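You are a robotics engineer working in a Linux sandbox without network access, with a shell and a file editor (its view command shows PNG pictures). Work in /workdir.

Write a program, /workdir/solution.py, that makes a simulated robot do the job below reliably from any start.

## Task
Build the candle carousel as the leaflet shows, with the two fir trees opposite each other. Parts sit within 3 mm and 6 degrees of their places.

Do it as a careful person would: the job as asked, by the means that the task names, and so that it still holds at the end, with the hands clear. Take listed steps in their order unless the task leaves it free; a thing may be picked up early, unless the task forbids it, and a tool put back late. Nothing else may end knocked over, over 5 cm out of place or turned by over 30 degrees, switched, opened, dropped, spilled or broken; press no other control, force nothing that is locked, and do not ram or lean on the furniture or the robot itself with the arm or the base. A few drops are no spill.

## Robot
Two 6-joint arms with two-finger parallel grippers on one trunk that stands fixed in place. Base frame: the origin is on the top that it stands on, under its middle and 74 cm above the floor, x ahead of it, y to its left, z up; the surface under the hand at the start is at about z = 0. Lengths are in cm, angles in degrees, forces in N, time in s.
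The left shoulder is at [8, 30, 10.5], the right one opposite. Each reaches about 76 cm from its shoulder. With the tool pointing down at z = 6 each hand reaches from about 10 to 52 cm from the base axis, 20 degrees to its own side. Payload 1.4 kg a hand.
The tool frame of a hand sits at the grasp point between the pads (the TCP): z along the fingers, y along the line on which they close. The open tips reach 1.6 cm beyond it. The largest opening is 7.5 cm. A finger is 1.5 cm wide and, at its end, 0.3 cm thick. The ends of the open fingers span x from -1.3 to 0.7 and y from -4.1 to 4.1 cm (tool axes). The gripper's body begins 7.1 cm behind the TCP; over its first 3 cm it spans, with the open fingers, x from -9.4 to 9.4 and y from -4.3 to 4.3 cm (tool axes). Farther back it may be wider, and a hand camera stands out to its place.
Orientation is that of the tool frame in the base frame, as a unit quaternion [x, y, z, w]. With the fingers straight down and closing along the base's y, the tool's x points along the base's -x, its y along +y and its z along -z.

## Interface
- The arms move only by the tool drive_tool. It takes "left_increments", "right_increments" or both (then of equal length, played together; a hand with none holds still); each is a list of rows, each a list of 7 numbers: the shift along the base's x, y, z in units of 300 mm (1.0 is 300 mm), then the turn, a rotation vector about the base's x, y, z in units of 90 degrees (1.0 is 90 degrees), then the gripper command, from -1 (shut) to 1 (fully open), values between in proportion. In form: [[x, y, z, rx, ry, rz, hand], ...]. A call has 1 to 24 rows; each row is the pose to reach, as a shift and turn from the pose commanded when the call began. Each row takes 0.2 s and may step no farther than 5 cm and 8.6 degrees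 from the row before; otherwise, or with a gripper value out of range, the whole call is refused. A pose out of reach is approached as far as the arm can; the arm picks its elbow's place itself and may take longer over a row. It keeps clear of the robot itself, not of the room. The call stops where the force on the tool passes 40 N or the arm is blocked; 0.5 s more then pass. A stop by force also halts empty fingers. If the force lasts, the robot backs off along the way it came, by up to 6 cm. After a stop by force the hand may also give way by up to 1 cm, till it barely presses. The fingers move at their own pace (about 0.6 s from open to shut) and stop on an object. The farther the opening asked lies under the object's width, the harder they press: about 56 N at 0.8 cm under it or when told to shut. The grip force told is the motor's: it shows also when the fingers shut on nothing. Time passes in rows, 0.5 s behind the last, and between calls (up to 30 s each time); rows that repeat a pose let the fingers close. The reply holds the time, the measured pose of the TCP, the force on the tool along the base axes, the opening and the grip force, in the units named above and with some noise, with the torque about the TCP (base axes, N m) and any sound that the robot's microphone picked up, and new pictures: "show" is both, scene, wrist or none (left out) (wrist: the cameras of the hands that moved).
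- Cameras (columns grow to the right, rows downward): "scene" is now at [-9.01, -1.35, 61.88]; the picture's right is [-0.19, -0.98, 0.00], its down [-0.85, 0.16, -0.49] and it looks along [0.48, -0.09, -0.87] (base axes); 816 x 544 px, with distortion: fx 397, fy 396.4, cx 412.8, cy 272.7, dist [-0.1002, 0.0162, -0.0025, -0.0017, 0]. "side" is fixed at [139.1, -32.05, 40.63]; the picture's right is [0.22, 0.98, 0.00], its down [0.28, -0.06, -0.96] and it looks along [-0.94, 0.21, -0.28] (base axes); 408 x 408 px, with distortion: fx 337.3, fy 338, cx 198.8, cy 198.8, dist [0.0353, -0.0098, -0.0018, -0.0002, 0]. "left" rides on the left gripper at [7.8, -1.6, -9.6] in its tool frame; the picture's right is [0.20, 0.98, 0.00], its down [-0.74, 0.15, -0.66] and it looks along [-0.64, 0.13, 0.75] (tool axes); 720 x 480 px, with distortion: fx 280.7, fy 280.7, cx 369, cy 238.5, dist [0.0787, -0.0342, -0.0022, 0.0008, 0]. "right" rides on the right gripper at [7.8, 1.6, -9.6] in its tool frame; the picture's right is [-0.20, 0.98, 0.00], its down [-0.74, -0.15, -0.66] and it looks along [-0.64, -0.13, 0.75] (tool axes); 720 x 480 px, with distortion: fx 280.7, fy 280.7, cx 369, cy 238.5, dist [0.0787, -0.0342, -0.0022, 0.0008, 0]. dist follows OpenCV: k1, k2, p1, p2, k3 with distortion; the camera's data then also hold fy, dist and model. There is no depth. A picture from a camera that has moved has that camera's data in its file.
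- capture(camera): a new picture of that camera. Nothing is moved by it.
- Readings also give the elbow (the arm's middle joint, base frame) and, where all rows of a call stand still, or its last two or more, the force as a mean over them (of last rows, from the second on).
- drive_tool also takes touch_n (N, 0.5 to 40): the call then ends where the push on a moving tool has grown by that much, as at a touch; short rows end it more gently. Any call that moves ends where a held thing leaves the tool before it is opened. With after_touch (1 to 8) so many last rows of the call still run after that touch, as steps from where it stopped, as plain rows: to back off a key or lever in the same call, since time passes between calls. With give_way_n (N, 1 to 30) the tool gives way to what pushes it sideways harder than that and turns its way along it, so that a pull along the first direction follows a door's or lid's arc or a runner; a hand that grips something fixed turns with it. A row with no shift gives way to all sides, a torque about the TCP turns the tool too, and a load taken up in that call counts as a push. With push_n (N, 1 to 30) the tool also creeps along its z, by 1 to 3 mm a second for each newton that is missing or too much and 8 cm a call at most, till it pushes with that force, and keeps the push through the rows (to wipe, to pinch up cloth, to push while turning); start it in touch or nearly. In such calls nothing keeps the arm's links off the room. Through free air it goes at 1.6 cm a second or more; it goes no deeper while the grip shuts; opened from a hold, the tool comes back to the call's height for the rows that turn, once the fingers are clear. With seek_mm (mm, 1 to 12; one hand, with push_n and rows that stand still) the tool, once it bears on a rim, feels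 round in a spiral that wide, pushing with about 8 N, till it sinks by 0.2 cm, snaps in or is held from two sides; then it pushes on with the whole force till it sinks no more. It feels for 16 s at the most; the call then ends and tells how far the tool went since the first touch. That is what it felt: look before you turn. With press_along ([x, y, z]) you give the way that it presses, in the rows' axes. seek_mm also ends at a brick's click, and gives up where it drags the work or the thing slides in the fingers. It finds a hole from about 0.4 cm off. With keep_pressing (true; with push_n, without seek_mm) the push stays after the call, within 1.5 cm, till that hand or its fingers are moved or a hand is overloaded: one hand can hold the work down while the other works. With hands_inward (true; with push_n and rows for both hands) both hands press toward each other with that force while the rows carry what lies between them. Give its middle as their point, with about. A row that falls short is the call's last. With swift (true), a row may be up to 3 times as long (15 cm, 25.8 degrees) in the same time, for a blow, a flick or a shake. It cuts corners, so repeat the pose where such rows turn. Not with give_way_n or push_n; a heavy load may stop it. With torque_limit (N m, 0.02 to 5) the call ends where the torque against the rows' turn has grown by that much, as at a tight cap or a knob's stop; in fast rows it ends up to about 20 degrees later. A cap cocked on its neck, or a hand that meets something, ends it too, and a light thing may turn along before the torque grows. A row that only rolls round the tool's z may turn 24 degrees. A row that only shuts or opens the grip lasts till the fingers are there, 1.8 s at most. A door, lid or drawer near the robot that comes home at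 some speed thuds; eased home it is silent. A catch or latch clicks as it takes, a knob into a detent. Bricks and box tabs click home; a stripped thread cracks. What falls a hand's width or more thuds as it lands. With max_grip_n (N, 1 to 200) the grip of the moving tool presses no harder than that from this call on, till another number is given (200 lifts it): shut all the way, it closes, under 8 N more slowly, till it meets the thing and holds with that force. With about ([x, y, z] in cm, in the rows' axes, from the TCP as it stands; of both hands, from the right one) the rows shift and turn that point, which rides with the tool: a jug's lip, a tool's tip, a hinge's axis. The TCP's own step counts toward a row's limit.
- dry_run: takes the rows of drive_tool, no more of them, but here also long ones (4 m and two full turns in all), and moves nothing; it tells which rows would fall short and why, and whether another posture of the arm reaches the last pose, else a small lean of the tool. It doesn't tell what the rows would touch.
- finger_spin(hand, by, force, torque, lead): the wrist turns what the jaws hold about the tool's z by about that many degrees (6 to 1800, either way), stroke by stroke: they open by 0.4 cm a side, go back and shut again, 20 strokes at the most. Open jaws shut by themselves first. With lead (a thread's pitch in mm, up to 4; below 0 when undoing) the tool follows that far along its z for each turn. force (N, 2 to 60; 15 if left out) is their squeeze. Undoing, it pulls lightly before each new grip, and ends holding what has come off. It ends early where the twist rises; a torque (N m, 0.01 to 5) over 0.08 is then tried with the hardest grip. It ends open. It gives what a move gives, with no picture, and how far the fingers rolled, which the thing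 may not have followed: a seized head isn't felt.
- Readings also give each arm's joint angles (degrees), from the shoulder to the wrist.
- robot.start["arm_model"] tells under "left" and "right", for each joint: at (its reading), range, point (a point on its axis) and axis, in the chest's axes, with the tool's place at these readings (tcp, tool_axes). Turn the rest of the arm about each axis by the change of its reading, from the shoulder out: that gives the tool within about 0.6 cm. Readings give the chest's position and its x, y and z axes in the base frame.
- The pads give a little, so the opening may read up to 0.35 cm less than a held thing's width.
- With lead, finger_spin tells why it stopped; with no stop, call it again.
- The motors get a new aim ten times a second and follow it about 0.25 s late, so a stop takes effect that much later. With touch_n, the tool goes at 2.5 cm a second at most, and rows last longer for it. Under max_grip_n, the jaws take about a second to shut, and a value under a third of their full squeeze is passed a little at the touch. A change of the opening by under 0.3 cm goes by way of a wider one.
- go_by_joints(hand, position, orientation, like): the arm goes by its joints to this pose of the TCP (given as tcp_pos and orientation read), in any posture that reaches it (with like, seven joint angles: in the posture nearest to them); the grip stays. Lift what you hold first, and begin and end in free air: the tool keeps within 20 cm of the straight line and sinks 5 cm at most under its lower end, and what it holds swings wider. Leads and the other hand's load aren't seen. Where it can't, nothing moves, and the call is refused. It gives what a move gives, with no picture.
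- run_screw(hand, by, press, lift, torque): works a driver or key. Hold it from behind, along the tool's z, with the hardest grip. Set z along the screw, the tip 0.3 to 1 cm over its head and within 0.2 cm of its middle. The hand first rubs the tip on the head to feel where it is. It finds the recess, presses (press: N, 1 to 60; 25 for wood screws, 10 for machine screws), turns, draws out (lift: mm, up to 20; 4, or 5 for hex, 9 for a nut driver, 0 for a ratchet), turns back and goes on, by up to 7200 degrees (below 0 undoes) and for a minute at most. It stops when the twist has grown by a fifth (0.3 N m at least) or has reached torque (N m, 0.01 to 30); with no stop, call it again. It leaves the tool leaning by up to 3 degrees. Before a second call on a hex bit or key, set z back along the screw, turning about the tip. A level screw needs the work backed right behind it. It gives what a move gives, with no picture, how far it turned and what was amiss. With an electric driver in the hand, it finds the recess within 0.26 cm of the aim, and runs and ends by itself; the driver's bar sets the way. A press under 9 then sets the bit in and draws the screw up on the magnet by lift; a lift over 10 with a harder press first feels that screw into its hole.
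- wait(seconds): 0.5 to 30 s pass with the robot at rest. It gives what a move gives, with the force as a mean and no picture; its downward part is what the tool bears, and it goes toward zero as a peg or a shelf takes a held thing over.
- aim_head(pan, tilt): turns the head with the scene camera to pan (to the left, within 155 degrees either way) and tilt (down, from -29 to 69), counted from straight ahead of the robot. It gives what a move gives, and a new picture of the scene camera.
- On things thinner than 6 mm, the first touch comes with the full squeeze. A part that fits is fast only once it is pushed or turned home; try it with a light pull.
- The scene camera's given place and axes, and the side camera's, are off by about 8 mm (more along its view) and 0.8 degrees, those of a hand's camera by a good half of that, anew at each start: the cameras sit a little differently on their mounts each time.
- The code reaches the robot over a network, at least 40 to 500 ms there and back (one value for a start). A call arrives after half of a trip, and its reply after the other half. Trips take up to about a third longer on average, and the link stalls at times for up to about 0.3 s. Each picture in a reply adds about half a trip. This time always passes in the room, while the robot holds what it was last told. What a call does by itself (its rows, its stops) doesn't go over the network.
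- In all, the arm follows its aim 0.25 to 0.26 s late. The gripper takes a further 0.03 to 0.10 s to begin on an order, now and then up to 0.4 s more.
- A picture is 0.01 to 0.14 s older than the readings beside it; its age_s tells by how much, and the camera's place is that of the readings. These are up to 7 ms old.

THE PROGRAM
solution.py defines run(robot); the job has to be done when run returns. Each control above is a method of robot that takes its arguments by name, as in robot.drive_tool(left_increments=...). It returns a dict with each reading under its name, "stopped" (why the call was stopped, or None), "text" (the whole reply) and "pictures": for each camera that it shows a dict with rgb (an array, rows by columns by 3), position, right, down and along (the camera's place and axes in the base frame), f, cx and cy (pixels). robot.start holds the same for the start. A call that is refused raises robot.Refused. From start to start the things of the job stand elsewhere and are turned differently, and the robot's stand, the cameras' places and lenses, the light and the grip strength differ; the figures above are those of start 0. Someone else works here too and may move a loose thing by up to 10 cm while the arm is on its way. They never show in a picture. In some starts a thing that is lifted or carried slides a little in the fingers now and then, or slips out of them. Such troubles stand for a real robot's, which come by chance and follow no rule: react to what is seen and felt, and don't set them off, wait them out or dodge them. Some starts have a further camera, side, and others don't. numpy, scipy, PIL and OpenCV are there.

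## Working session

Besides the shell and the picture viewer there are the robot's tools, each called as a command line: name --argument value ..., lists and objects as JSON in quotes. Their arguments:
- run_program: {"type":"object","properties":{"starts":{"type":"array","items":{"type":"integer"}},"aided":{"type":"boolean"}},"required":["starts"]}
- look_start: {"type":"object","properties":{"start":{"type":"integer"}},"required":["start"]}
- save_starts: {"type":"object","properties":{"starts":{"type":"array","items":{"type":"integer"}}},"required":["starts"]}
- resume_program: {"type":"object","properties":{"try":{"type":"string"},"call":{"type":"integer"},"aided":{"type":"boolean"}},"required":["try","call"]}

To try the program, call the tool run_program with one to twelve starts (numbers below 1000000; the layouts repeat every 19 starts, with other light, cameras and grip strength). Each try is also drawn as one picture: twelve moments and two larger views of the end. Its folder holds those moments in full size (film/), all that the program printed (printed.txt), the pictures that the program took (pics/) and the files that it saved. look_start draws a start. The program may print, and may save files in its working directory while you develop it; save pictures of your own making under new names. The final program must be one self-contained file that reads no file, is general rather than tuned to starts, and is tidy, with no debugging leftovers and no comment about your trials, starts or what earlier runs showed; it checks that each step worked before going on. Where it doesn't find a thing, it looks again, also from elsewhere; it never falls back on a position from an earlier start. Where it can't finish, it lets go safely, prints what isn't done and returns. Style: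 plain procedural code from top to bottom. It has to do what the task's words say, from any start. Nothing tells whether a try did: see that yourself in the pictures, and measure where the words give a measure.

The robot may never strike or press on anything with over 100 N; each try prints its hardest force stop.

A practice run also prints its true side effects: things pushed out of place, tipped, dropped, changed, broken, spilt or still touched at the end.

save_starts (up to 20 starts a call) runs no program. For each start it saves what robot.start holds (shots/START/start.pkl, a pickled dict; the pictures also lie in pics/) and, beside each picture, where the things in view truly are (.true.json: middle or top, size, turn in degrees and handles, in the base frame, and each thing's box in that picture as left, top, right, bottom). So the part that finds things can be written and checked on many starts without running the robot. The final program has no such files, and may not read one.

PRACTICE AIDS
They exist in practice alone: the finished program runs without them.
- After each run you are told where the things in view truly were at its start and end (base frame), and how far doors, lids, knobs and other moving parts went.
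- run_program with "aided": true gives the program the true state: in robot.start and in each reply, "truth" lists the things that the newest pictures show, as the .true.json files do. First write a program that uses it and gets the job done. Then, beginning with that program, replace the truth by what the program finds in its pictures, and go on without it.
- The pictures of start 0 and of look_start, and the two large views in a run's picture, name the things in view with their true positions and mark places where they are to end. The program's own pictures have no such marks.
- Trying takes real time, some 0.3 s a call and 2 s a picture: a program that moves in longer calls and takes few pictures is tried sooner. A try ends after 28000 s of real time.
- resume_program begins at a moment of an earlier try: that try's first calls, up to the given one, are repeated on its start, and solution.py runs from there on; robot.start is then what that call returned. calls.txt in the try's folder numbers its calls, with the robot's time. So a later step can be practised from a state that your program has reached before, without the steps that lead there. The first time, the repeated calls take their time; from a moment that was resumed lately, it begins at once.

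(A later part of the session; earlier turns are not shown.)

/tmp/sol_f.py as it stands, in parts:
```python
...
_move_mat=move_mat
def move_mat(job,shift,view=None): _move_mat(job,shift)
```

```bash
cd /workdir; cat src/g_work.py
```

```text
# ---------------------------------------------------------------- taking a part

def in_the_hand(arm, shift, turn):
    """A held part slides along the pads and turns about the line between them more than otherwise."""
    return freedom(arm.load, (shift, shift / 4, shift), (turn / 3, turn, turn / 3), inverse(arm.load.T))


def play_of(thing, lean=0.5):
    """How a thing may have moved, with those under it: the base slides, the turntable and the hub turn and lean."""
    if thing.name == "mat":
        return []
    if thing.name == "base":
        return [on_the_mat(thing, 0.05, 0.2)]
    if thing.parent is None:
        return [on_the_mat(thing, 0.25)]
    if thing.name == "turntable":
        return play_of(thing.parent) + [freedom(thing, 0.02, (lean, lean, 3), pose((0, 0, 1)))]
    if thing.name == "hub":
        return play_of(thing.parent, 1.5) + [freedom(thing, 0.02, (2, 2, 3 * thing.turn_shows), pose((0, 0, 1.5)))]
    return play_of(thing.parent) + [freedom(thing, (0.1, 0.1, 0.3), 2)]


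def look_at(job, arms, thing, more=()):
    """Look at a thing that may have turned about its axis by any angle."""
    edges = look(job, arms, play_of(thing) + list(more))
    if thing.name in TURN_GRIPS and thing.turn_shows and find_turn([e.view for e in edges], thing, job.things):
        edges = look(job, arms, play_of(thing) + list(more))
    return edges


def come_near(job, plan):
    """Bring the hand over the part and see that it is still there. Tells whether the plan still holds."""
    arm, part, near = plan.arm, plan.part, drawn_back(grasp(plan))
    make_way(job, arm, [grasp(plan), near])
    stand_offs = [raised(backed(near, back), up) for back, up in ((3, 5), (0, 7), (6, 3), (0, 4), (3, 1), (0, 0))]
    opening, around = GRIPS[part.name].opening, obstacles(job, arm)
    travel(job, arm, best_of((room_at(arm, [T], hand_balls(arm, opening), around), T) for T in stand_offs)[1], opening)
    if check_places(job):
        return False
    for closer in (True, False):
        edges = look_at(job, [arm], part)
        if is_missing(edges, part):
            seek(job, part, [edges[0].view])
            return False
        if closer:
            travel(job, arm, drawn_back(grasp(plan)))
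    return True


def close_on(job, arm, name, width, force):
    set_fingers(job, arm, 0, max_grip_n=force)
    if abs(arm.gap + 0.1 - width) > 0.45:
        raise Trouble(f"the fingers did not close on the {name}")


def take_hold(job, plan):
    """From just before it, grip the part."""
    arm, part, how = plan.arm, plan.part, GRIPS[plan.part.name]
    for within in (0.12, 0.08, 0.08):
        settle(job, arm, grasp(plan), within, tries=2)
        look(job, [arm], play_of(part))
        miss = twist_between(arm.hand.T, grasp(plan))
        if abs(miss[:3] @ arm.hand.T[:3, 1]) < 0.14 and length(miss[:3]) < 0.22 and abs(np.degrees(miss[5])) < 1.5:
            break
    close_on(job, arm, part.name, how.width, how.force)
    attach(part, arm.hand)
    part.T[1, 3] -= apply(part.T, plan.at)[1]
    arm.load, plan.seat.part = part, None


def lift_free(job, plan):
    """Lift the part out of its holder; twist it a little if it sticks, and leave it there if that does not help."""
    arm, part, lift = plan.arm, plan.part, GRIPS[plan.part.name].lift
    plan.origin = seat_on(part.name, job.things[0], (0, 0, 0), lift - 0.6)
    plan.origin.T, plan.heading = inverse(job.things[0].T) @ world(part), bearing(arm.hand.T[:, 1]) - 90
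    for attempt in range(4):
        up = raised(arm.hand.T, lift + 0.4 - off_seat(part, plan.origin).over)
        if attempt:
            follow(job, arm, [about_z(angle, place(part)) @ pose(-place(part)) @ up for angle in (2, 3, 0, -2, -3, 0)])
        else:
            slide(job, arm, up)
        look_at_load(job, arm, [arm], [])
        if off_seat(part, plan.origin).over > lift - 0.3:
            return
    slide(job, arm, arm.hand.T)
    let_go(job, plan, plan.origin)
    raise Trouble(f"the {part.name} sticks in its holder")


def look_at_load(job, arm, arms, freedoms):
    """Find how the part lies in the fingers, also if it has slid a long way."""
    for shift, turn in ((0.25, 3), (0.8, 12)):
        if arm.gap < GRIPS[arm.load.name].width / 3:
            raise Trouble(f"the {arm.load.name} has slipped out")
        edges = look(job, arms, freedoms + [in_the_hand(arm, shift, turn)])
        if support(edges, arm.load)[0] > 0.4:
            break
    return edges


# ---------------------------------------------------------------- setting a part in

def seat_on(name, carrier, at, top, turn=0.0, square_to=None, first=None):
    """A place for a part's origin on its carrier; top is how far it slides in to get there. A part may
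    have to be threaded on to another seat first."""
    return Record(name=name, carrier=carrier, T=about_z(turn, at), top=top, square_to=square_to or carrier, first=first, part=None)


def goes_round(seat):
    return seat.carrier.name in TURN_GRIPS and seat.T[:2, 3].any()


def limit_pitch(job, plan, seat):
    """Parts tip a little between the pads. Find the range of pitch in which the hand has room to make up for that."""
    in_hand, around = hand_balls(plan.arm, GRIPS[plan.part.name].opening), without_other_arm(job, plan.arm)
    roomy = [pitch for pitch in plan.pitch + np.arange(-18, 19, 1.5)
             if room_at(plan.arm, poses_at(seat, upright_at(plan.part.T, pitch), plan.put), in_hand, around) > 0.35]
    plan.pitches = (min(roomy), max(roomy)) if roomy else (plan.pitch, plan.pitch)


def hold_of(plan):
    """How the part lies in the hand, but for the lean that the hand has no room to make up for."""
    return upright_at(plan.part.T, np.clip(pitch_of(inverse(plan.part.T)), *plan.pitches))


def aim(plan, seat, height):
    return hand_over(seat, hold_of(plan), plan.put, height)


def off_seat(part, seat):
    """How far a part is beside its seat and over it (cm), and how much it is turned from it (degrees)."""
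    M = inverse(seat_pose(seat)) @ world(part)
    turn = wrap(bearing(M[:, 0]), PERIODS[part.name]) * (part.name in NOT_ROUND) if part.name in PERIODS else 0
    return Record(beside=length(M[:2, 3]), over=M[2, 3], angle=np.hypot(lean(M), turn))


def is_in(part, seat):
    off = off_seat(part, seat)
    return off.beside < 0.35 and off.over < seat.top - 0.3


def look_at_seat(job, plan, seat):
    look(job, job.arms, play_of(seat.carrier) + [in_the_hand(plan.arm, 0.13, 1.7)])
    if np.degrees(length(plan.arm.last_miss[3:])) > 2:
        raise Trouble("something gives way to the hand")


def line_up(job, plan, seat):
    """Look and correct till the part hangs just over its seat."""
    for _ in range(5):
        if seat.carrier.name != "mat" and lean(inverse(hold_of(plan)) @ plan.part.T) > 9:
            raise Trouble(f"the {plan.part.name} has tipped in the fingers")
        off, askew = off_seat(plan.part, seat), twist_between(plan.arm.hand.T, aim(plan, seat, 0))[3:]
        if off.beside < 0.1 and np.degrees(length(askew)) < 1.5 and seat.top < off.over < seat.top + 0.6:
            return
        settle(job, plan.arm, aim(plan, seat, seat.top + 0.3))
        look_at_seat(job, plan, seat)


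def feel_in(job, plan, seat):
    """A vane's square peg has hardly any play in its hole: rest it lightly on the rim and move it round in a spiral."""
    T = aim(plan, seat, seat.top - 0.3)
    slide(job, plan.arm, T, step=0.3)
    follow(job, plan.arm, [pose((*circle(0.06 + 0.0085 * k, [45 * k])[0], 0)) @ T for k in range(46)] + [T])


def press(job, plan, seat, height, wiggle=0.0):
    """Send the part to this height over its seat, straight or round a small circle. Tells how high it stays."""
    T = aim(plan, seat, height)
    if wiggle:
        follow(job, plan.arm, [pose((*p, 0)) @ T for p in circle(wiggle, range(0, 420, 60))] + [T])
    else:
        slide(job, plan.arm, T, step=0.3)
    return off_seat(plan.part, seat).over


def press_home(job, plan, seat):
    """Lower the part in short steps, so that it never presses hard, and wiggle it where it sticks."""
    height = min(off_seat(plan.part, seat).over, seat.top + 0.1)
    for _ in range(5):
        target = max(height - 0.65, -0.5)
        reached = press(job, plan, seat, target)
        if reached > max(height - 0.35, 0.12):
            reached = press(job, plan, seat, target, 0.17)
        if reached > height - 0.35 or (reached < 0.12 and target < -0.25):
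            return
        height = reached


def insert(job, plan, seat):
    """Bring the part on to its seat, and see that it got there. Tells whether it is at least well in."""
    for attempt in range(8):
        if not is_in(plan.part, seat):
            over = off_seat(plan.part, seat).over
            if over < seat.top + 0.2:
                slide(job, plan.arm, raised(plan.arm.hand.T, seat.top + 0.5 - over))
            if seat.carrier.name == "hub" and attempt in (2, 4, 6):
                hold_hub_anew(job, plan, seat)
            line_up(job, plan, seat)
            if seat.name == "vane":
                feel_in(job, plan, seat)
        press_home(job, plan, seat)
        look_at(job, job.arms, seat.carrier, [in_the_hand(plan.arm, 0.15, 2)])
        if is_in(plan.part, seat) and (off_seat(plan.part, seat).over < 0.18 or attempt > 3):
            return True
    return False


def let_go(job, plan, seat):
    """Ease the push, open the fingers and draw the hand back."""
    arm, part = plan.arm, plan.part
    slide(job, arm, raised(arm.hand.T, -0.15))
    set_fingers(job, arm, GRIPS[part.name].opening)
    arm.load, seat.part = None, part
    attach(part, None if seat.carrier.name == "mat" else seat.carrier)
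    slide(job, arm, drawn_back(arm.hand.T))


def set_in(job, plan, seat):
    """Carry the part to its seat and leave it there. The other hand watches, or holds the hub still for a vane."""
    arm, first = plan.arm, seat.first or seat
    if seat.carrier.name == "hub":
        hold_hub(job, plan, seat)
    else:
        for checked in (True, True, False):
            limit_pitch(job, plan, seat)
            poses = poses_at(seat, hold_of(plan), plan.put)
            make_way(job, arm, poses)
            travel(job, arm, aim(plan, first, first.top + 1.3))
            watch(job, other(job, arm), apply(seat_pose(first), (0, 0, first.top)), poses)
            stood = place(arm.hand)
            if not checked or not check_places(job) and length(place(arm.hand) - stood) < 1:
                break
    edges = look_at_load(job, arm, job.arms, play_of(first.carrier))
    if goes_round(seat) and seat.carrier.turn_shows and find_turn([e.view for e in edges], seat.carrier, job.things):
        look(job, job.arms, play_of(seat.carrier))
    for stage in [seat.first] * bool(seat.first) + [seat]:
        if not insert(job, plan, stage):
            raise Trouble(f"the {plan.part.name} does not go in")
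    let_go(job, plan, seat)


def sits(job, part, seat):
    """Look whether a part is on its seat. A vane may droop."""
    edges = look(job, job.arms, play_of(seat.carrier) + [freedom(part, (0.1, 0.1, 0.3), 2)])
    if is_missing(edges, part):
        attach(part, None)
        seat.part = None
        raise Trouble(f"the {part.name} has not stayed on its seat")
    off = off_seat(part, seat)
    return off.beside < 0.3 and off.over < 0.22 and off.angle < (9 if part.name == "vane" else 5.5)


def see_home(job, plan, seat):
    """See that the part just let go is home; if not, take hold of it again and press, without lifting it."""
    for attempt in range(3):
        if sits(job, plan.part, seat):
            plan.part.T = seat.T @ DROOP if seat.name == "vane" else pose(seat.T[:3, 3], plan.part.T[:3, :3])
            return True
        if attempt < 2:
            plan.turn = wrap(bearing(plan.arm.hand.T[:, 1]) - 90 - headings(plan.arm, plan.part.name, world(plan.part))[0])
            take_hold(job, plan)
            insert(job, plan, seat)
            let_go(job, plan, seat)
    return False


# ---------------------------------------------------------------- turning and holding the turntable and the hub

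def knob_of(carrier):
    return apply(world(carrier), (0, 0, TURN_GRIPS[carrier.name][0]))


def swing_poses(job, swing, count):
    """The hand's poses from gripping the carrier at its axis till it has turned it and stood it upright."""
    points = knob_of(swing.carrier) + np.linspace(0, off_centre(job, swing.carrier), count)
    angles = np.linspace(-swing.angle, 0, count)
    return [backed(grip_pose(point, swing.heading + angle, swing.pitch), 0.15) for point, angle in zip(points, angles)]


def off_knob(G):
    return raised(backed(G, 2), 2)


def off_centre(job, carrier):
    """The level way from where the turntable or the hub is gripped to the base's axis."""
    return (place(named(job, "base")[0]) - knob_of(carrier)) * [1, 1, 0]


def swing_round(job, swing, watchers):
    """From just before it, grip the carrier, turn it and stand the spindle upright; the hand keeps its hold."""
    arm, carrier, turntable = swing.arm, swing.carrier, named(job, "turntable")[0]
    settle(job, arm, raised(backed(swing_poses(job, swing, 1)[0], 0.6), 0.6), 0.12, tries=2)
    look(job, watchers, play_of(carrier))
    settle(job, arm, swing_poses(job, swing, 1)[0], 0.08)
    close_on(job, arm, carrier.name, TURN_GRIPS[carrier.name][1], 30)
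    follow(job, arm, swing_poses(job, swing, 2 + int(abs(swing.angle) / 4))[1:])
    carrier.T = carrier.T @ about_z(swing.angle)
    turntable.T = about_z(bearing(turntable.T[:, 0]), turntable.T[:3, 3])


def leave_knob(job, arm):
    set_fingers(job, arm, KNOB_OPENING)
    slide(job, arm, off_knob(arm.hand.T))


def turn_carrier(job, carrier, angle):
    """Turn the turntable or the hub, with the other hand's camera watching, and let go of it upright."""
    def options():
        for arm in sorted(job.arms, key=lambda arm: length(place(carrier) - arm.points[0])):
            for pitch in (45, 55, 35):
                for shift in (0, 15, -15):
                    swing = Record(arm=arm, carrier=carrier, pitch=pitch, angle=angle, heading=heading_to(arm, place(carrier)) + shift + angle / 2)
                    poses = [T for G in swing_poses(job, swing, 3) for T in (G, off_knob(G))]
                    yield room_at(arm, poses, hand_balls(arm, KNOB_OPENING), without_other_arm(job, arm, carrier)), (swing, poses)

    room, (swing, poses) = best_of(options())
    if room < 0:
        raise Trouble(f"no room to turn the {carrier.name}")
    make_way(job, swing.arm, poses)
    travel(job, swing.arm, poses[1], KNOB_OPENING)
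    watch(job, other(job, swing.arm), apply(world(carrier), (0, 0, DISC_TOP)), poses, carrier.name == "hub")
    look_at(job, job.arms, carrier)
    swing_round(job, swing, job.arms)
    for _ in range(3 * (carrier.name == "hub")):
        look(job, job.arms, play_of(carrier))
        if length(off_centre(job, carrier)) < 0.1:
            break
        slide(job, swing.arm, pose(off_centre(job, carrier)) @ swing.arm.hand.T, step=0.1)
    leave_knob(job, swing.arm)
    look_at(job, job.arms, carrier)


def working_heading(job, arm, carrier):
    """The heading from which an arm sets parts on a carrier. At the hub both hands work, from nearly opposite sides."""
    own, others = (heading_to(a, place(carrier)) for a in (arm, other(job, arm)))
    return (own + others) / 2 + 77 * np.sign(own - others) if carrier.name == "hub" else own


def turn_toward(job, arm, seat):
    """The angle by which a seat's carrier has to be turned for the seat to face the arm."""
    return wrap(working_heading(job, arm, seat.carrier) + 180 - bearing(seat_pose(seat)[:3, 3] - place(seat.carrier)))


def hold_hub(job, plan, seat):
    """With the free hand, turn the hub till the seat faces the other and keep hold of it; then bring the vane over the seat."""
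    arm, hub = other(job, plan.arm), seat.carrier
    swing = Record(arm=arm, carrier=hub, pitch=63, angle=turn_toward(job, plan.arm, seat), heading=working_heading(job, arm, hub))
    plan.put = working_heading(job, plan.arm, hub)
    stand_offs = [raised(off_knob(swing_poses(job, swing, 1)[0]), up) for up in (1.5, 0.5, -0.5)]
    travel(job, arm, next((T for T in stand_offs if joints_for(arm, T) is not None), stand_offs[-1]), KNOB_OPENING)
    hub.turn_shows = True
    look_at(job, [arm], hub)
    # From nearer by, the cameras see the hub's holes only edge-on: then it takes a vane to show how it is turned.
    hub.turn_shows = any(thing.parent is hub for thing in job.things)
    swing.angle = turn_toward(job, plan.arm, seat)
    swing_round(job, swing, [arm])
    limit_pitch(job, plan, seat)
    travel(job, plan.arm, aim(plan, seat, seat.top + 1.3))


def hold_hub_anew(job, plan, seat):
    """Fingers that hold the knob too deeply are in the vane's way: draw the vane back and take a new hold."""
    slide(job, plan.arm, backed(raised(plan.arm.hand.T, 1), 4))
    leave_knob(job, other(job, plan.arm))
    hold_hub(job, plan, seat)
    look_at_load(job, plan.arm, job.arms, play_of(seat.carrier))


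# ---------------------------------------------------------------- sliding the mat and the base

def move_mat(job, shift, view=None, doubt=0.6):
    """Take note that the mat has slid with all that stands on it; a view tells just how far."""
    mat, loose = job.things[0], [thing for thing in job.things[1:] if thing.parent is None]
    for thing in loose:
        attach(thing, mat)
    mat.T = pose(shift * [1, 1, 0]) @ mat.T
    if view:
        fit([view], job.things, job.things, [on_the_mat(mat, doubt, 1.5)])
    for thing in loose:
        attach(thing, None)


def ways_to_slide_mat(job, shift):
    """Grips across a rack, which is fixed on the mat, each with the room that it has before and after the shift."""
    pairs = [(arm, rack) for arm in job.arms for rack in named(job, "rack")]
    arm, rack = min(pairs, key=lambda pair: length(place(pair[1]) - pair[0].points[0]))
    straight, in_hand = heading_to(arm, place(rack)), hand_balls(arm, RACK_WIDTH + 1.4)
    for along in (3.5, -3.5, 6, -6):
        for pitch in (42, 36, 30):
            G, rooms = grip_pose(apply(rack.T, (0.92, along, 1.25)), straight + wrap(bearing(rack.T[:, 1]) - straight, 180), pitch), []
            for T, step in ((G, shift), (pose(shift) @ G, -shift)):
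                rooms.append(room_at(arm, [T, raised(T, 3)], in_hand, without_other_arm(job, arm, rack)))
                move_mat(job, step)
            yield min(rooms), (arm, rack, G)


def drag(job, arm, thing, G, width, move):
    """Grip a thing at G and slide it by a level move, taking some of its weight. The soft arm trails, so each push
    is made as much harder as the last one fell short. Tells how far from its goal the hand ended."""
    hold = inverse(thing.T) @ G
    travel(job, arm, raised(G, 3), width + 1.4)
    look(job, [arm], play_of(thing))
    settle(job, arm, thing.T @ hold, 0.12, tries=2)
    close_on(job, arm, thing.name, width, 40)
    goal, effort = move @ arm.hand.T, 0
    short = (goal[:3, 3] - place(arm.hand)) * [1, 1, 0]
    for _ in range(8):
        way, push, before = unit(short), min(length(short), 3.5), short
        lifted = raised(arm.hand.T, goal[2, 3] + 0.8 - place(arm.hand)[2])
        poses = [lifted] * 5 + pose_line(lifted, pose(lifted[:3, 3] + push * way, goal[:3, :3]), 0.4)
        follow(job, arm, poses, np.outer(np.minimum(np.arange(len(poses)) / 5, 1), effort * (way + 0.5 * UP)))
        slide(job, arm, raised(arm.hand.T, goal[2, 3] - place(arm.hand)[2]))
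        short = (goal[:3, 3] - place(arm.hand)) * [1, 1, 0]
        gained = (before - short) @ way
        if length(short) < 0.6 or (effort == HARDEST_PUSH and gained < 0.3):
            break
        effort = np.clip(effort + (8 if gained < 0.3 else 2.5 * (push - gained)), 0, HARDEST_PUSH)
    set_fingers(job, arm, width + 1.4)
    slide(job, arm, raised(arm.hand.T, 3))
    return short


def slide_mat(job, thing, goal, within):
    """Slide the mat by a rack, with all that stands on it, till a thing on it is at the goal or the mat goes no farther."""
    go_to_rest(job)
    move_mat(job, np.zeros(3), capture(job, job.head), 2)
    for _ in range(3):
        shift = (goal - place(thing)) * [1, 1, 0]
        if length(shift) < within:
            return
        check_places(job)
        room, (arm, rack, G) = best_of(ways_to_slide_mat(job, shift))
        if room < 0.2:
            raise Trouble("no room to slide the mat")
        short = drag(job, arm, rack, G, RACK_WIDTH, pose(shift))
        move_mat(job, shift - short)
        go_to_rest(job)
        move_mat(job, np.zeros(3), capture(job, job.head))
        if length(short) > 0.6:
            return


def room_to_take(job, vane, shift):
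    """The room for taking a vane if the mat were slid that far."""
    move_mat(job, shift)
    room = best_plan(plan_carry(job, arm, vane) for arm in job.arms).room
    move_mat(job, -shift)
    return room


def bring_in_reach(job, vane):
    """A vane comes out of its rack only with the hand square to it. If no arm can get at it that way,
    slide the mat along its length and a little sideways, so that the racks come nearer."""
    at, shoulder = (apply(inverse(job.things[0].T), point) for point in (place(vane), nearest_arm(job, vane).points[0]))
    for along, aside in ((7.2, 1.2), (7.2, 2.4), (8, 0), (8, 3.6), (8, -1.2)):
        goal = apply(job.mat_home, at + [-along * np.sign(at[0]), aside * np.sign(shoulder[1]), 0])
        room = room_to_take(job, vane, np.zeros(3))
        if room > 0.4:
            return
        if room_to_take(job, vane, goal - place(vane)) > room + 0.15:
            slide_mat(job, vane, goal, 0.8)


def ways_to_slide_base(job, base, move):
    """Grips on the bearing, or else on the cup nearest to an arm, each with the room that it has before and after the move."""
    for spots, width in (([(0, 0)], BEARING_WIDTH), (CUPS, CUP_WIDTH)):
        for arm in sorted(job.arms, key=lambda arm: length(place(base) - arm.points[0])):
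            spot = min(apply(base.T, [(*at, 3.5) for at in spots]), key=lambda spot: length(spot - arm.points[0]))
            for pitch in (45, 38, 52):
                for turn in (0, 20, -20):
                    G = grip_pose(spot, heading_to(arm, spot) + turn, pitch)
                    poses = [G, raised(G, 3), move @ G, raised(move @ G, 3)]
                    room = room_at(arm, poses, hand_balls(arm, width + 1.4), without_other_arm(job, arm, base))
                    yield min(room, PLENTY if width == BEARING_WIDTH else 0.5), (arm, poses, width)


def bring_base_back(job):
    """If someone has pushed the base aside, slide it back to where it stood, in reach of both arms."""
    base = named(job, "base")[0]
    home = job.things[0].T @ job.homes[base]
    for _ in range(2):
        turn = wrap(bearing(home[:, 0]) - bearing(base.T[:, 0]), PERIODS["base"])
        move = about_z(np.clip(turn, -40, 40), home[:3, 3]) @ pose(-place(base))
        if length(home[:3, 3] - place(base)) < 2 and abs(turn) < 10:
            return
        room, (arm, poses, width) = best_of(ways_to_slide_base(job, base, move))
        if room < 0.2:
            return
        make_way(job, arm, poses)
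        base.T = pose(-drag(job, arm, base, poses[0], width, move)) @ move @ base.T
        travel(job, arm, arm.rest)
        seek(job, base, [capture(job, arm.camera), capture(job, job.head)])
        look(job, [arm], [on_the_mat(base, 0.4, 3)])
```

```bash
cd /workdir; export OMP_NUM_THREADS=1; sed -i 's/^def move_mat(job,shift,view=None): _move_mat(job,shift)/def move_mat(job,shift,view=None,doubt=0): _move_mat(job,shift)/' w/xf.py; ./mk w/xf.py; cp solution.py /tmp/sol_f.py; nproc; (SOL=/tmp/sol_f.py python3 w/fake.py 1 > /tmp/f1.txt 2>&1 &  BASE=45,-14,150 SOL=/tmp/sol_f.py python3 w/fake.py 2 > /tmp/f2.txt 2>&1 & wait); for k in 1 2; do tail -3 /tmp/f$k.txt; grep -c SITS /tmp/fake_start$k/log.txt; grep 'TROUBLE\|CRASH\|SLID\|DRAG' /tmp/fake_start$k/log.txt | head; done
```

```text
1
calls 394 rows 2760 pics 6 cpu 81
19
[273] SLIDE vane [ 65.47 -32.82   1.1 ] [ 59.53 -28.58   1.1 ] 
[276] DRAG rack right [ 60.52 -27.87   0.7 ] 
[285] DRAGGED short [-0.24  0.18  0.  ] 
[287] SLID [ 59.77 -28.76   1.1 ] [37.4  -3.69  0.7 ] 135.0 [35.3  -5.84  0.7 ]  
[287] SLIDE vane [ 59.77 -28.76   1.1 ] [ 59.81 -27.16   1.1 ] 
[288] DRAG rack right [ 54.82 -23.81   0.7 ] 
[295] DRAGGED short [0. 0. 0.] 
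[297] SLID [ 59.81 -27.16   1.1 ] [37.44 -2.09  0.7 ] 135.0 [35.34 -4.24  0.7 ]  
[374] SLIDE mat [37.44 -2.09  0.7 ] [43.1  -7.75  0.7 ] 
[377] DRAG rack right [ 54.86 -22.21   0.7 ] 
calls 404 rows 2838 pics 8 cpu 83
19
[2] DRAG base right [ 45.  -14.    0.7] 
[11] DRAGGED short [ 0.  0. -0.] 
[285] SLIDE vane [ 65.47 -32.82   1.1 ] [ 59.53 -28.58   1.1 ] 
[288] DRAG rack right [ 60.52 -27.87   0.7 ] 
[297] DRAGGED short [-0.24  0.18  0.  ] 
[299] SLID [ 59.77 -28.76   1.1 ] [37.4  -3.69  0.7 ] 135.0 [35.3  -5.84  0.7 ]  
[299] SLIDE vane [ 59.77 -28.76   1.1 ] [ 59.81 -27.16   1.1 ] 
[300] DRAG rack right [ 54.82 -23.81   0.7 ] 
[307] DRAGGED short [0. 0. 0.] 
[309] SLID [ 59.81 -27.16   1.1 ] [37.44 -2.09  0.7 ] 135.0 [35.34 -4.25  0.7 ]  
```

```bash
cd /workdir; cat src/h_main.py; cat w/harness.py
```

```text
# ---------------------------------------------------------------- the job

def steps_of(job):
    """The seats of the leaflet's steps, in its order."""
    base, turntable, hub = (named(job, name)[0] for name in ("base", "turntable", "hub"))
    spindle = seat_on("crossbar", turntable, (0, 0, 16.45), 0.65, square_to=base)
    return [
        [seat_on("turntable", base, (0, 0, 2.41), 1.68)],
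        [seat_on(name, turntable, (*peg, DISC_TOP), 0.72) for name, peg in zip(("tree", "snowman", "tree", "toadstool"), PEGS)],
        [seat_on("candle", base, (*cup, 2.38), 1.45) for cup in CUPS],
        [seat_on("pillar", base, (*socket, 2.58), 1.2) for socket in SOCKETS],
        [seat_on("crossbar", base, (0, 0, 15.3), 1.2, first=spindle)],
        [seat_on("hub", turntable, (0, 0, 15.57), 1.5)],
        [seat_on("vane", hub, (*circle(HOLE_RING, [turn])[0], 1.6), 0.94, turn) for turn in range(0, 360, 60)],
    ]


def waiting_parts(job, name):
    """The parts of this kind that have no seat yet, the nearest to an arm first."""
    parts = [part for part in named(job, name) if not any(seat.part is part for step in job.steps for seat in step)]
    return sorted(parts, key=lambda part: length(place(part) - nearest_arm(job, part).points[0]))


def turn_cost(job, arm, seat):
    """How far a seat's carrier has to be turned beforehand. The hand that holds the hub turns it some way itself."""
    angle = turn_toward(job, arm, seat)
    if seat.carrier.name == "hub":
        easy = 38 * np.sign(working_heading(job, other(job, arm), seat.carrier) - working_heading(job, arm, seat.carrier))
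        return wrap(angle - easy) * (abs(wrap(angle - easy)) > 35)
    return angle * (abs(angle) > 22)


def choose(job, seats):
    """The plan for filling one of these seats next: the hardest one, or one that is soon turned to face an arm."""
    if goes_round(seats[0]):
        plans = {(arm, name): plan_carry(job, arm, waiting_parts(job, name)[0]) for arm in job.arms for name in {s.name for s in seats}}
        arm, seat = max(((arm, seat) for arm in job.arms for seat in seats),
                        key=lambda pair: plans[pair[0], pair[1].name].merit - abs(turn_cost(job, *pair)) / 150)
        for _ in range(3):
            if turn_cost(job, arm, seat):
                turn_carrier(job, seat.carrier, np.clip(turn_cost(job, arm, seat), -95, 95))
        plan = plans[arm, seat.name] if seat.name == "vane" else plan_carry(job, arm, plans[arm, seat.name].part, seat)
        plan.seat = seat
        return plan
    parts = waiting_parts(job, seats[0].name)
    hardest = min((best_plan(plan_carry(job, arm, parts[0], seat) for arm in job.arms) for seat in seats), key=lambda plan: plan.merit)
    return best_plan([hardest] + [plan_carry(job, arm, part, hardest.seat) for arm in job.arms for part in parts[1:]])


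def plan_tidying(job):
    """A plan for putting a loose part that has been moved back in its place, with the hand as steep as need be."""
    mat = job.things[0]
    for part, home in job.homes.items():
        seat = seat_on(part.name, mat, home[:3, 3], 1.0, bearing(home[:, 0]))
        if part.name in LOOSE and part.parent is None and (off_seat(part, seat).beside > 1.2 or off_seat(part, seat).angle > 10):
            plan = best_plan(plan_carry(job, arm, part, seat, (30, 20, 10, 0)) for arm in job.arms)
            if plan.room > 0.2:
                return plan
    return None


def recover(job, plan):
    """If a step has failed midway: free the hands, put back what is still held, and find what got away."""
    loaded = [arm for arm in job.arms if arm.load and arm.gap > GRIPS[arm.load.name].width / 3]
    for arm in loaded:
        slide(job, arm, raised(arm.hand.T, 2))
    for arm in job.arms:
        if arm.opening == 0 and arm not in loaded:
            lost, arm.load = arm.load, None
            set_fingers(job, arm, min(OPEN, arm.gap + 1.4))
            slide(job, arm, off_knob(arm.hand.T))
            if lost:
                attach(lost, None)
                seek(job, lost, [capture(job, job.head)])
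    if loaded:
        plan.put = plan.heading
        set_in(job, plan, plan.origin)


def next_plan(job, seats):
    """The plan for one of these seats or, if something that has been moved leaves no room for that, for putting that back."""
    bring_base_back(job)
    if seats[0].name == "vane":
        bring_in_reach(job, waiting_parts(job, "vane")[0])
    plan = choose(job, seats)
    if plan.room < 0.45:
        plan = plan_tidying(job) or plan
    if plan.room < 0.2:
        raise Trouble(f"no room to carry the {plan.part.name}")
    return plan


def carry_out(job, plan):
    """Take the part to the plan's seat, unless it is no longer where the plan has it."""
    if not come_near(job, plan):
        return
    take_hold(job, plan)
    lift_free(job, plan)
    set_in(job, plan, plan.seat)
    if plan.seat.carrier.name != "mat" and not see_home(job, plan, plan.seat):
        print(f"The {plan.part.name} does not sit quite right.")
    if plan.part.name == "vane":
        leave_knob(job, other(job, plan.arm))


def fill_a_seat(job, seats):
    """Fill one of these seats, with several tries."""
    plan = None
    for _ in range(8):
        try:
            recover(job, plan)
            if any(seat.part for seat in seats):
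                return
            plan = next_plan(job, seats)
            carry_out(job, plan)
        except Trouble as trouble:
            print("Trying again:", trouble)
            job.failed += [(plan.part, plan.arm, plan.pitch)] if plan else []
    if not any(seat.part for seat in seats):
        raise Trouble(f"no {seats[0].name} could be set in")


def build(job):
    """Fill all seats, step by step."""
    for step in job.steps:
        while any(seat.part is None for seat in step):
            fill_a_seat(job, [seat for seat in step if seat.part is None])


def put_mat_back(job):
    mat = job.things[0]
    slide_mat(job, mat, job.mat_home[:3, 3], 2)
    if length(place(mat) - job.mat_home[:3, 3]) > 4:
        raise Trouble("the mat is not back in its place")


def stand_spindle_upright(job):
    turn_carrier(job, named(job, "hub")[0], 0)


def clear_up(job, chores):
    """Do the last chores, each with several tries. Tells whether all were done."""
    undone = []
    for chore in chores:
        for attempt in range(3):
            try:
                recover(job, None)
                chore(job)
                break
            except Trouble as trouble:
                print("Trying again:" if attempt < 2 else "Not done:", trouble)
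        else:
            undone.append(chore)
    return not undone


def set_down(job, arm):
    """Lower what a hand holds till it touches, and open the fingers."""
    if arm.load:
        play(job, arm, pose_line(arm.command, raised(arm.command, -place(arm.load)[2]), 0.5), touch_n=8)
    arm.load = None
    set_fingers(job, arm, min(OPEN, arm.gap + 1.4))
    play(job, arm, pose_line(arm.command, off_knob(arm.command), 0.8))


def give_up(job):
    """Let go of everything, tell what is left undone, and clear up as far as that works."""
    for arm in job.arms:
        if arm.opening == 0:
            set_down(job, arm)
    print("Not set in:", ", ".join(seat.name for step in job.steps for seat in step if seat.part is None) if job.steps else "all parts")
    clear_up(job, [put_mat_back, go_to_rest] if job.steps else [go_to_rest])


def begin(robot):
    job = Record(robot=robot, things=[], fixtures=[node("post", FORMS["post"])], head=node("scene"), homes={}, steps=[], failed=[],
                 arms=[make_arm(robot.start, side) for side in ("left", "right")])
    take_reading(job, robot.start)
    return job


def run(robot):
    job = begin(robot)
    try:
        survey(job)
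        job.steps = steps_of(job)
        build(job)
        if clear_up(job, [put_mat_back, stand_spindle_upright, go_to_rest]):
            print("The carousel is built.")
    except Trouble as trouble:
        print("Not finished:", trouble)
        give_up(job)

exec(open('/workdir/w/util.py').read())
LOGF=open('log.txt','a');DEV=Record(calls=0,truth=None,last=None,seen={},job=None,t0=time.time())
def log(*a): print(f'[{DEV.calls}]',*a,file=LOGF,flush=True)
class Spy:
    def __init__(s,r): s._r=r;s.start=r.start;s.Refused=r.Refused
    def __getattr__(s,n):
        f=getattr(s._r,n)
        def g(**k):
            r=f(**k);DEV.calls+=1;DEV.last=r
            if r.get('truth'): DEV.truth=r['truth']
            if r.get('stopped') or 'out of reach' in r['text'] or 'sound' in r['text']: log('STOPPED',n,r.get('stopped'),[l for l in r['text'].split('\n') if not l.startswith(('left_','right_','chest','head','time','left joints','right joints'))])
            return r
        return g
def truth_of(name):
    return ' '.join(f"<{t['centre']} {t['yaw']:.0f} t{t['tilt']} {t['foot_top_z']}>" for t in DEV.truth or [] if name in t['name'] and (len([u for u in DEV.truth if name in u['name']])<2 or t['foot_top_z'][0]>1.2))
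def deg(t): return t*np.repeat([1,57.3],3)
def off(part,seat): o=off_seat(part,seat);return f'b{o.beside:.2f} z{o.over:.2f} a{o.angle:.1f}'
def wrap_fn(name):
    def d(f): g=globals()[name];globals()[name]=lambda *a,**k:f(g,*a,**k)
    return d
@wrap_fn('look')
def _(g,job,arms,freedoms=()):
    before=[x.hand.T.copy() for x in arms];F=[f.node.T.copy() for f in freedoms];E=g(job,arms,freedoms);tag=sys._getframe(2).f_code.co_name
    for x,B,e in zip(arms,before,E):
        draw(e.view,E,f'v{DEV.calls:03d}{x.side[0]}.jpg',box=(0,0,720,400),flip=True)
        log('look',tag,x.side,'found',int(e.found.sum()),'of',int(e.weight.sum()),'moved',deg(twist_between(B,x.hand.T)),'rest',deg(x.last_miss))
    if freedoms: log(' ',tag,*[f"{f.node.name[:5]}{deg(twist_between(T,f.node.T)).round(2)[[0,1,2]]}{np.degrees(length(twist_between(T,f.node.T)[3:])):.1f} s{support(E,f.node)[0]:.2f}/{support(E,f.node)[1]:.0f}" for f,T in list(zip(freedoms,F))[-2:]])
    return E
@wrap_fn('press')
def _(g,job,plan,seat,h,w=0):
    b=off(plan.part,seat);r=g(job,plan,seat,h,w);log('press',b,'>',round(h,2),'w'*bool(w),'>',off(plan.part,seat),job.reply[plan.arm.side+'_contact_force']);return r
@wrap_fn('next_plan')
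def _(g,job,seats):
    p=g(job,seats);s=p.seat;log('PLAN',p.part.name,place(p.part)[:2].round(1),p.arm.side,'pitch',p.pitch,'turn',round(p.turn),'at',p.at[0],'put',round(p.put or 0),'room',round(p.room,2),'seat',seat_pose(s)[:2,3].round(1));return p
@wrap_fn('set_fingers')
def _(g,job,arm,o,**k):
    g(job,arm,o,**k)
    if o==0: log('shut',arm.side,arm.gap,job.reply[arm.side+'_grasp_force'])
@wrap_fn('sits')
def _(g,job,part,seat):
    r=g(job,part,seat);log('SITS' if r else 'NOT SITTING',part.name,off(part,seat),truth_of(part.name),'t',job.reply['time_s'],'real',round(time.time()-DEV.t0));return r
@wrap_fn('turn_carrier')
def _(g,job,c,a):
    y=bearing(world(c)[:,0]);t=truth_of(c.name);g(job,c,a);log('TURNED',c.name,round(a),round(wrap(bearing(world(c)[:,0])-y)),t,truth_of(c.name))
@wrap_fn('find_again')
def _(g,job,t,views,reach):
    p=place(t);r=g(job,t,views,reach);log('FIND AGAIN',t.name,[v.camera.name for v in views],r,p.round(1),place(t).round(1),truth_of(t.name));return r
@wrap_fn('measure')
def _(g,views,targets,things):
    E=g(views,targets,things)
    if sys._getframe(2).f_code.co_name=='check_places':
        S=sorted((round(support(E,t)[0],2),round(support(E,t)[1]),t.name) for t in targets if support(E,t)[1]>10);log('check',S[:2])
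        if S and S[0][0]<.3: draw(views[0],E,f'v{DEV.calls:03d}s.jpg')
    return E
_print=print
def print(*a,**k):
    if 'file' not in k: log('TROUBLE' if sys.exc_info()[1] else 'PRINT',*a,[f.name for f in __import__('traceback').extract_tb(sys.exc_info()[2]) if f.name!='_'][-4:])
    _print(*a,**k)
@wrap_fn('fill_a_seat')
def _(g,job,seats):
    DEV.job=job;checkpoint(job);g(job,seats)
@wrap_fn('draw_map')
def _(g,job,scene,shots):
    def err(tag):
        TR=true_layout();G=TR[1].T@about_z(180*(abs(wrap(bearing(job.things[1].T[:3,0])-135))>90))@inverse(job.things[1].T)
        log(tag,job.things[1].T[:2,3],' '.join(f"{t.name[:4]} {min(length(u.T[:2,3]-(G@t.T)[:2,3]) for u in TR if u.name==t.name):.2f}" for t in job.things if 'ring' not in t.name),[(f.T[:2,3],round(bearing(f.T[:,0]))) for f in job.fixtures[1:]])
    err('MAP0');g(job,scene,shots);err('MAP');A=job.things+job.fixtures[1:]
    for k,v in enumerate([scene]+shots): draw(v,measure([v],A,A),f'm{k}.jpg',flip=k>0)
@wrap_fn('plan_path')
def _(g,job,arm,goal,gap):
    try: return g(job,arm,goal,gap)
    except Trouble:
        around,in_hand=obstacles(job,arm),hand_balls(arm,max(gap,arm.gap),held(arm))
        for q in(arm.q,goal):
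            B=arm_balls(arm,q,in_hand);T=true_pose(arm,q)
            log('NOPATH',arm.side,q.round(),T[:3,3],[(t.name,round(c,2)) for t in around[0] for c in[(distance_to(t,B[:,:3])-B[:,3]).min()] if c<2],'other',round(clearance(B,([],around[1])),2))
        raise
Record.__reduce__=lambda s:(SimpleNamespace,(),s.__dict__)
class Unp(pickle.Unpickler):
    def find_class(s,m,n): return Record if n=='SimpleNamespace' else super().find_class(m,n)
def checkpoint(job):
    r=job.robot;job.robot=None;rep=job.reply;job.reply=None;pickle.dump((job,DEV.calls),open(f'ck{DEV.calls}.pkl','wb'));job.robot=r;job.reply=rep;log('CHECKPOINT')
def restore(robot,path):
    job,DEV.calls=Unp(open(path if path[0]=='/' else '/workdir/runs/'+path,'rb')).load();job.robot=robot
    for t in job.things: t.turn_shows=getattr(t,'turn_shows',True)
    for c in[job.head]+[a.camera for a in job.arms]: c.tint=getattr(c,'tint',None)
    for t in job.things+job.fixtures: t.form=FORMS.get(t.name,t.form)
    for new,old in[p for A,B in zip(steps_of(job),job.steps) for p in zip(A,B)]: old.__dict__.update({k:v for k,v in new.__dict__.items() if k!='part'})
    if hasattr(job,'mat_home') and job.mat_home.shape==(3,): job.mat_home=about_z(bearing(job.things[0].T[:,0])+wrap(135-bearing(job.things[0].T[:,0]),180),job.mat_home)
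    if not hasattr(job,'mat_home'): job.mat_home=job.things[0].T;job.base_home=inverse(job.things[0].T)@job.things[1].T
    if not hasattr(job,'homes'): job.homes={job.things[1]:job.base_home};note_homes(job)
    if 'left_tcp_pos' in robot.start: take_reading(job,robot.start)
    else: job.reply=dict(time_s=0)
    return job
_run=run
def run(robot):
    import traceback
    try: globals().get('run_',_run)(Spy(robot))
    except Exception as e: log('CRASH',repr(e)[:150],[(f.name,f.lineno) for f in traceback.extract_tb(e.__traceback__) if f.name not in('_','<lambda>')]);print('CRASH',repr(e)[:200])
@wrap_fn('slide_mat')
def _(g,job,thing,goal,w):
    log('SLIDE',thing.name,place(thing),goal,truth_of('base'));g(job,thing,goal,w);log('SLID',place(thing),place(job.things[0]),round(bearing(job.things[0].T[:,0]),1),place(job.things[1]),truth_of('base'),truth_of('hub'))
def sway():
    T={n:next((np.array(t['centre']) for t in DEV.truth or [] if n in t['name']),np.zeros(3)) for n in('base','hub','crossbar')};return 'true sway hub',(T['hub']-T['base'])[:2].round(1),'bar',(T['crossbar']-T['base'])[:2].round(1)
@wrap_fn('swing_round')
def _(g,job,swing,w):
    a=off_centre(job,swing.carrier);b=sway();g(job,swing,w);log('SWUNG',swing.carrier.name,swing.arm.side,round(swing.angle),-a[:2],*b)
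@wrap_fn('leave_knob')
def _(g,job,arm):
    log('LEAVE',-off_centre(job,named(job,'hub')[0])[:2],*sway());g(job,arm)
@wrap_fn('follow')
def _(g,job,arm,poses,*a):
    p0=place(arm.hand);r=g(job,arm,poses,*a);f=sys._getframe(2).f_code.co_name
    if f in('drag','feel_in','lift_free'): log('follow',f,deg(twist_between(poses[-1],arm.hand.T)).round(2),job.reply[arm.side+'_contact_force'],*[(f[-1].round(1),(place(arm.hand)-p0).round(1)) for f in a])
    return r
@wrap_fn('limit_pitch')
def _(g,job,plan,seat): g(job,plan,seat);log('pitches',plan.pitches,'upright at',round(pitch_of(inverse(plan.part.T)),1))
@wrap_fn('lift_free')
def _(g,job,plan): g(job,plan);log('lifted',off(plan.part,plan.origin))
@wrap_fn('drag')
def _(g,job,arm,thing,G,w,move):
    log('DRAG',thing.name,arm.side,place(thing),truth_of('base'));r=g(job,arm,thing,G,w,move);log('DRAGGED short',r,truth_of('base'));return r
```

```bash
cd /workdir; cat w/x11.py; ./mk w/x11.py
```

```text
def run_(robot):
    job=begin(robot);survey(job);job.steps=steps_of(job)
    vane=sorted(named(job,'vane'),key=lambda v:place(v)[1])[0]
    at, shoulder = (apply(inverse(job.things[0].T), point) for point in (place(vane), nearest_arm(job, vane).points[0]))
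    slide_mat(job,vane,apply(job.mat_home, at + [-7.2 * np.sign(at[0]), 1.2 * np.sign(shoulder[1]), 0]),.8);checkpoint(job)
    log(clear_up(job,[put_mat_back,go_to_rest]))
```

run_program --starts '[1,308,315,210]' --aided true

```text
start 1: the program ran to its end; ended at 228 s after 113 calls; force stops 0; side effects: none; picture: runs/029_start1/film.png
truly, at the start (base frame, cm): carousel base middle [41.0, -9.9, 2.8], turned 135.0 degrees; carousel turntable middle [23.3, -2.8, 9.3], turned 135.0 degrees; wooden fir tree middle [35.4, 7.1, 3.5], turned 135.0 degrees; wooden snowman middle [27.6, 14.8, 3.4], turned 135.0 degrees; wooden fir tree middle [31.5, 11.0, 3.5], turned 135.0 degrees; wooden toadstool middle [23.7, 18.7, 2.8], turned 135.0 degrees; red candle middle [40.7, 12.4, 4.2], turned 135.0 degrees; red candle middle [36.8, 16.3, 4.2], turned 135.0 degrees; red candle middle [32.9, 20.2, 4.2], turned 135.0 degrees; red candle middle [29.0, 24.0, 4.2], turned 135.0 degrees; carousel pillar middle [15.6, 2.8, 7.9], turned 135.0 degrees; carousel pillar middle [11.3, 7.1, 7.9], turned 135.0 degrees; carousel crossbar middle [24.4, 8.8, 1.3], turned 135.0 degrees; carousel hub middle [59.0, -7.4, 3.2], turned 135.0 degrees; carousel vane middle [72.5, -25.8, 2.5], turned -135.0 degrees; carousel vane middle [67.5, -20.9, 2.5], turned -135.0 degrees
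truly, at the end (base frame, cm): carousel base middle [41.4, -10.4, 2.8], turned 134.0 degrees; carousel turntable middle [23.8, -3.1, 9.3], turned 134.0 degrees; wooden fir tree middle [36.1, 6.6, 3.5], turned 135.0 degrees; wooden snowman middle [28.4, 14.5, 3.4], turned 135.0 degrees; wooden fir tree middle [32.2, 10.6, 3.5], turned 135.0 degrees; wooden toadstool middle [24.6, 18.5, 2.8], turned 135.0 degrees; red candle middle [41.4, 11.9, 4.2], turned 133.0 degrees; red candle middle [37.6, 15.8, 4.2], turned 134.0 degrees; red candle middle [33.7, 19.8, 4.2], turned 134.0 degrees; red candle middle [29.9, 23.7, 4.2], turned 134.0 degrees; carousel pillar middle [16.1, 2.7, 7.9], turned 134.0 degrees; carousel pillar middle [12.0, 7.0, 7.9], turned 134.0 degrees; carousel crossbar middle [25.2, 8.5, 1.3], turned 134.0 degrees; carousel hub middle [59.5, -8.2, 3.2], turned 134.0 degrees; carousel vane middle [72.4, -26.6, 2.4], turned -139.0 degrees; carousel vane middle [67.5, -21.6, 2.4], turned -139.0 degrees
Trying again: the right arm was stopped: stopped in row 14 (right hand): the arm was blocked; the commanded pose is now the measured one
Trying again: the right arm was stopped: stopped in row 11 (right hand): the arm was blocked; the commanded pose is now the measured one

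start 308: the program ran to its end; ended at 125 s after 57 calls; force stops 0; side effects: none; picture: runs/029_start308/film.png
truly, at the start (base frame, cm): carousel base middle [41.0, -9.9, 2.8], turned 135.0 degrees; carousel turntable middle [23.3, -2.8, 9.3], turned 135.0 degrees; wooden fir tree middle [35.4, 7.1, 3.5], turned 135.0 degrees; wooden snowman middle [27.6, 14.8, 3.4], turned 135.0 degrees; wooden fir tree middle [31.5, 11.0, 3.5], turned 135.0 degrees; wooden toadstool middle [23.7, 18.7, 2.8], turned 135.0 degrees; red candle middle [40.7, 12.4, 4.2], turned 135.0 degrees; red candle middle [36.8, 16.3, 4.2], turned 135.0 degrees; red candle middle [32.9, 20.2, 4.2], turned 135.0 degrees; red candle middle [29.0, 24.0, 4.2], turned 135.0 degrees; carousel pillar middle [15.6, 2.8, 7.9], turned 135.0 degrees; carousel pillar middle [11.3, 7.1, 7.9], turned 135.0 degrees; carousel crossbar middle [24.4, 8.8, 1.3], turned 135.0 degrees; carousel hub middle [59.0, -7.4, 3.2], turned 135.0 degrees; carousel vane middle [72.5, -25.8, 2.5], turned -135.0 degrees; carousel vane middle [67.5, -20.9, 2.5], turned -135.0 degrees
truly, at the end (base frame, cm): carousel base middle [39.4, -8.8, 2.8], turned 133.0 degrees; carousel turntable middle [21.9, -1.1, 9.3], turned 133.0 degrees; wooden fir tree middle [34.4, 8.3, 3.5], turned 133.0 degrees; wooden snowman middle [26.9, 16.3, 3.4], turned 133.0 degrees; wooden fir tree middle [30.7, 12.3, 3.5], turned 133.0 degrees; wooden toadstool middle [23.2, 20.3, 2.8], turned 133.0 degrees; red candle middle [39.8, 13.5, 4.2], turned 134.0 degrees; red candle middle [36.1, 17.5, 4.2], turned 134.0 degrees; red candle middle [32.3, 21.5, 4.2], turned 133.0 degrees; red candle middle [28.6, 25.6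, 4.2], turned 134.0 degrees; carousel pillar middle [14.4, 4.8, 7.9], turned 132.0 degrees; carousel pillar middle [10.3, 9.2, 7.9], turned 132.0 degrees; carousel crossbar middle [23.5, 10.4, 1.3], turned 133.0 degrees; carousel hub middle [57.5, -7.0, 3.2], turned 133.0 degrees; carousel vane middle [70.2, -25.8, 2.5], turned -139.0 degrees; carousel vane middle [65.4, -20.7, 2.5], turned -139.0 degrees
Trying again: the right arm was stopped: stopped in row 14 (right hand): the arm was blocked; the commanded pose is now the measured one

start 315: the program ran to its end; ended at 184 s after 84 calls; force stops 0; side effects: none; picture: runs/029_start315/film.png
truly, at the start (base frame, cm): carousel base middle [41.0, -9.9, 2.8], turned 135.0 degrees; carousel turntable middle [23.3, -2.8, 9.3], turned 135.0 degrees; wooden fir tree middle [35.4, 7.1, 3.5], turned 135.0 degrees; wooden snowman middle [27.6, 14.8, 3.4], turned 135.0 degrees; wooden fir tree middle [31.5, 11.0, 3.5], turned 135.0 degrees; wooden toadstool middle [23.7, 18.7, 2.8], turned 135.0 degrees; red candle middle [40.7, 12.4, 4.2], turned 135.0 degrees; red candle middle [36.8, 16.3, 4.2], turned 135.0 degrees; red candle middle [32.9, 20.2, 4.2], turned 135.0 degrees; red candle middle [29.0, 24.0, 4.2], turned 135.0 degrees; carousel pillar middle [15.6, 2.8, 7.9], turned 135.0 degrees; carousel pillar middle [11.3, 7.1, 7.9], turned 135.0 degrees; carousel crossbar middle [24.4, 8.8, 1.3], turned 135.0 degrees; carousel hub middle [59.0, -7.4, 3.2], turned 135.0 degrees; carousel vane middle [72.5, -25.8, 2.5], turned -135.0 degrees; carousel vane middle [67.5, -20.9, 2.5], turned -135.0 degrees
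truly, at the end (base frame, cm): carousel base middle [41.1, -9.8, 2.8], turned 134.0 degrees; carousel turntable middle [23.5, -2.4, 9.3], turned 134.0 degrees; wooden fir tree middle [35.7, 7.2, 3.5], turned 134.0 degrees; wooden snowman middle [28.1, 15.1, 3.4], turned 134.0 degrees; wooden fir tree middle [31.9, 11.1, 3.5], turned 134.0 degrees; wooden toadstool middle [24.3, 19.0, 2.8], turned 134.0 degrees; red candle middle [41.1, 12.5, 4.2], turned 135.0 degrees; red candle middle [37.2, 16.4, 4.2], turned 134.0 degrees; red candle middle [33.4, 20.4, 4.2], turned 134.0 degrees; red candle middle [29.6, 24.3, 4.2], turned 134.0 degrees; carousel pillar middle [15.8, 3.3, 7.9], turned 133.0 degrees; carousel pillar middle [11.6, 7.7, 7.9], turned 134.0 degrees; carousel crossbar middle [24.8, 9.1, 1.3], turned 134.0 degrees; carousel hub middle [59.2, -7.7, 3.2], turned 134.0 degrees; carousel vane middle [72.2, -26.2, 2.5], turned -138.0 degrees; carousel vane middle [67.4, -21.2, 2.5], turned -137.0 degrees
Trying again: the right arm was stopped: stopped in row 14 (right hand): the arm was blocked; the commanded pose is now the measured one
Trying again: the right arm was stopped: stopped in row 12 (right hand): the arm was blocked; the commanded pose is now the measured one
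Not done: the right arm was stopped: stopped in row 13 (right hand): the arm was blocked; the commanded pose is now the measured one

start 210: the program ran to its end; ended at 157 s after 74 calls; force stops 0; side effects: none; picture: runs/029_start210/film.png
truly, at the start (base frame, cm): carousel base middle [41.0, -9.9, 2.8], turned 135.0 degrees; carousel turntable middle [23.3, -2.8, 9.3], turned 135.0 degrees; wooden fir tree middle [35.4, 7.1, 3.5], turned 135.0 degrees; wooden snowman middle [27.6, 14.8, 3.4], turned 135.0 degrees; wooden fir tree middle [31.5, 11.0, 3.5], turned 135.0 degrees; wooden toadstool middle [23.7, 18.7, 2.8], turned 135.0 degrees; red candle middle [40.7, 12.4, 4.2], turned 135.0 degrees; red candle middle [36.8, 16.3, 4.2], turned 135.0 degrees; red candle middle [32.9, 20.2, 4.2], turned 135.0 degrees; red candle middle [29.0, 24.0, 4.2], turned 135.0 degrees; carousel pillar middle [15.6, 2.8, 7.9], turned 135.0 degrees; carousel pillar middle [11.3, 7.1, 7.9], turned 135.0 degrees; carousel crossbar middle [24.4, 8.8, 1.3], turned 135.0 degrees; carousel hub middle [59.0, -7.4, 3.2], turned 135.0 degrees; carousel vane middle [72.5, -25.8, 2.5], turned -135.0 degrees; carousel vane middle [67.5, -20.9, 2.5], turned -135.0 degrees
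truly, at the end (base frame, cm): carousel base middle [40.7, -10.3, 2.8], turned 133.0 degrees; carousel turntable middle [23.1, -2.7, 9.3], turned 133.0 degrees; wooden fir tree middle [35.5, 6.8, 3.5], turned 133.0 degrees; wooden snowman middle [28.0, 14.7, 3.4], turned 133.0 degrees; wooden fir tree middle [31.8, 10.8, 3.5], turned 133.0 degrees; wooden toadstool middle [24.2, 18.7, 2.8], turned 134.0 degrees; red candle middle [40.9, 12.0, 4.2], turned 135.0 degrees; red candle middle [37.1, 16.0, 4.2], turned 135.0 degrees; red candle middle [33.3, 20.0, 4.2], turned 135.0 degrees; red candle middle [29.5, 24.0, 4.2], turned 134.0 degrees; carousel pillar middle [15.6, 3.2, 7.9], turned 133.0 degrees; carousel pillar middle [11.4, 7.5, 7.9], turned 133.0 degrees; carousel crossbar middle [24.7, 8.8, 1.3], turned 133.0 degrees; carousel hub middle [58.8, -8.3, 3.2], turned 133.0 degrees; carousel vane middle [71.6, -27.0, 2.5], turned -138.0 degrees; carousel vane middle [66.8, -21.9, 2.5], turned -138.0 degrees
Trying again: the right arm was stopped: stopped in row 13 (right hand): the held thing left the tool; the commanded pose is now the measured one
Trying again: the right arm was stopped: stopped in row 14 (right hand): the arm was blocked; the commanded pose is now the measured one
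```

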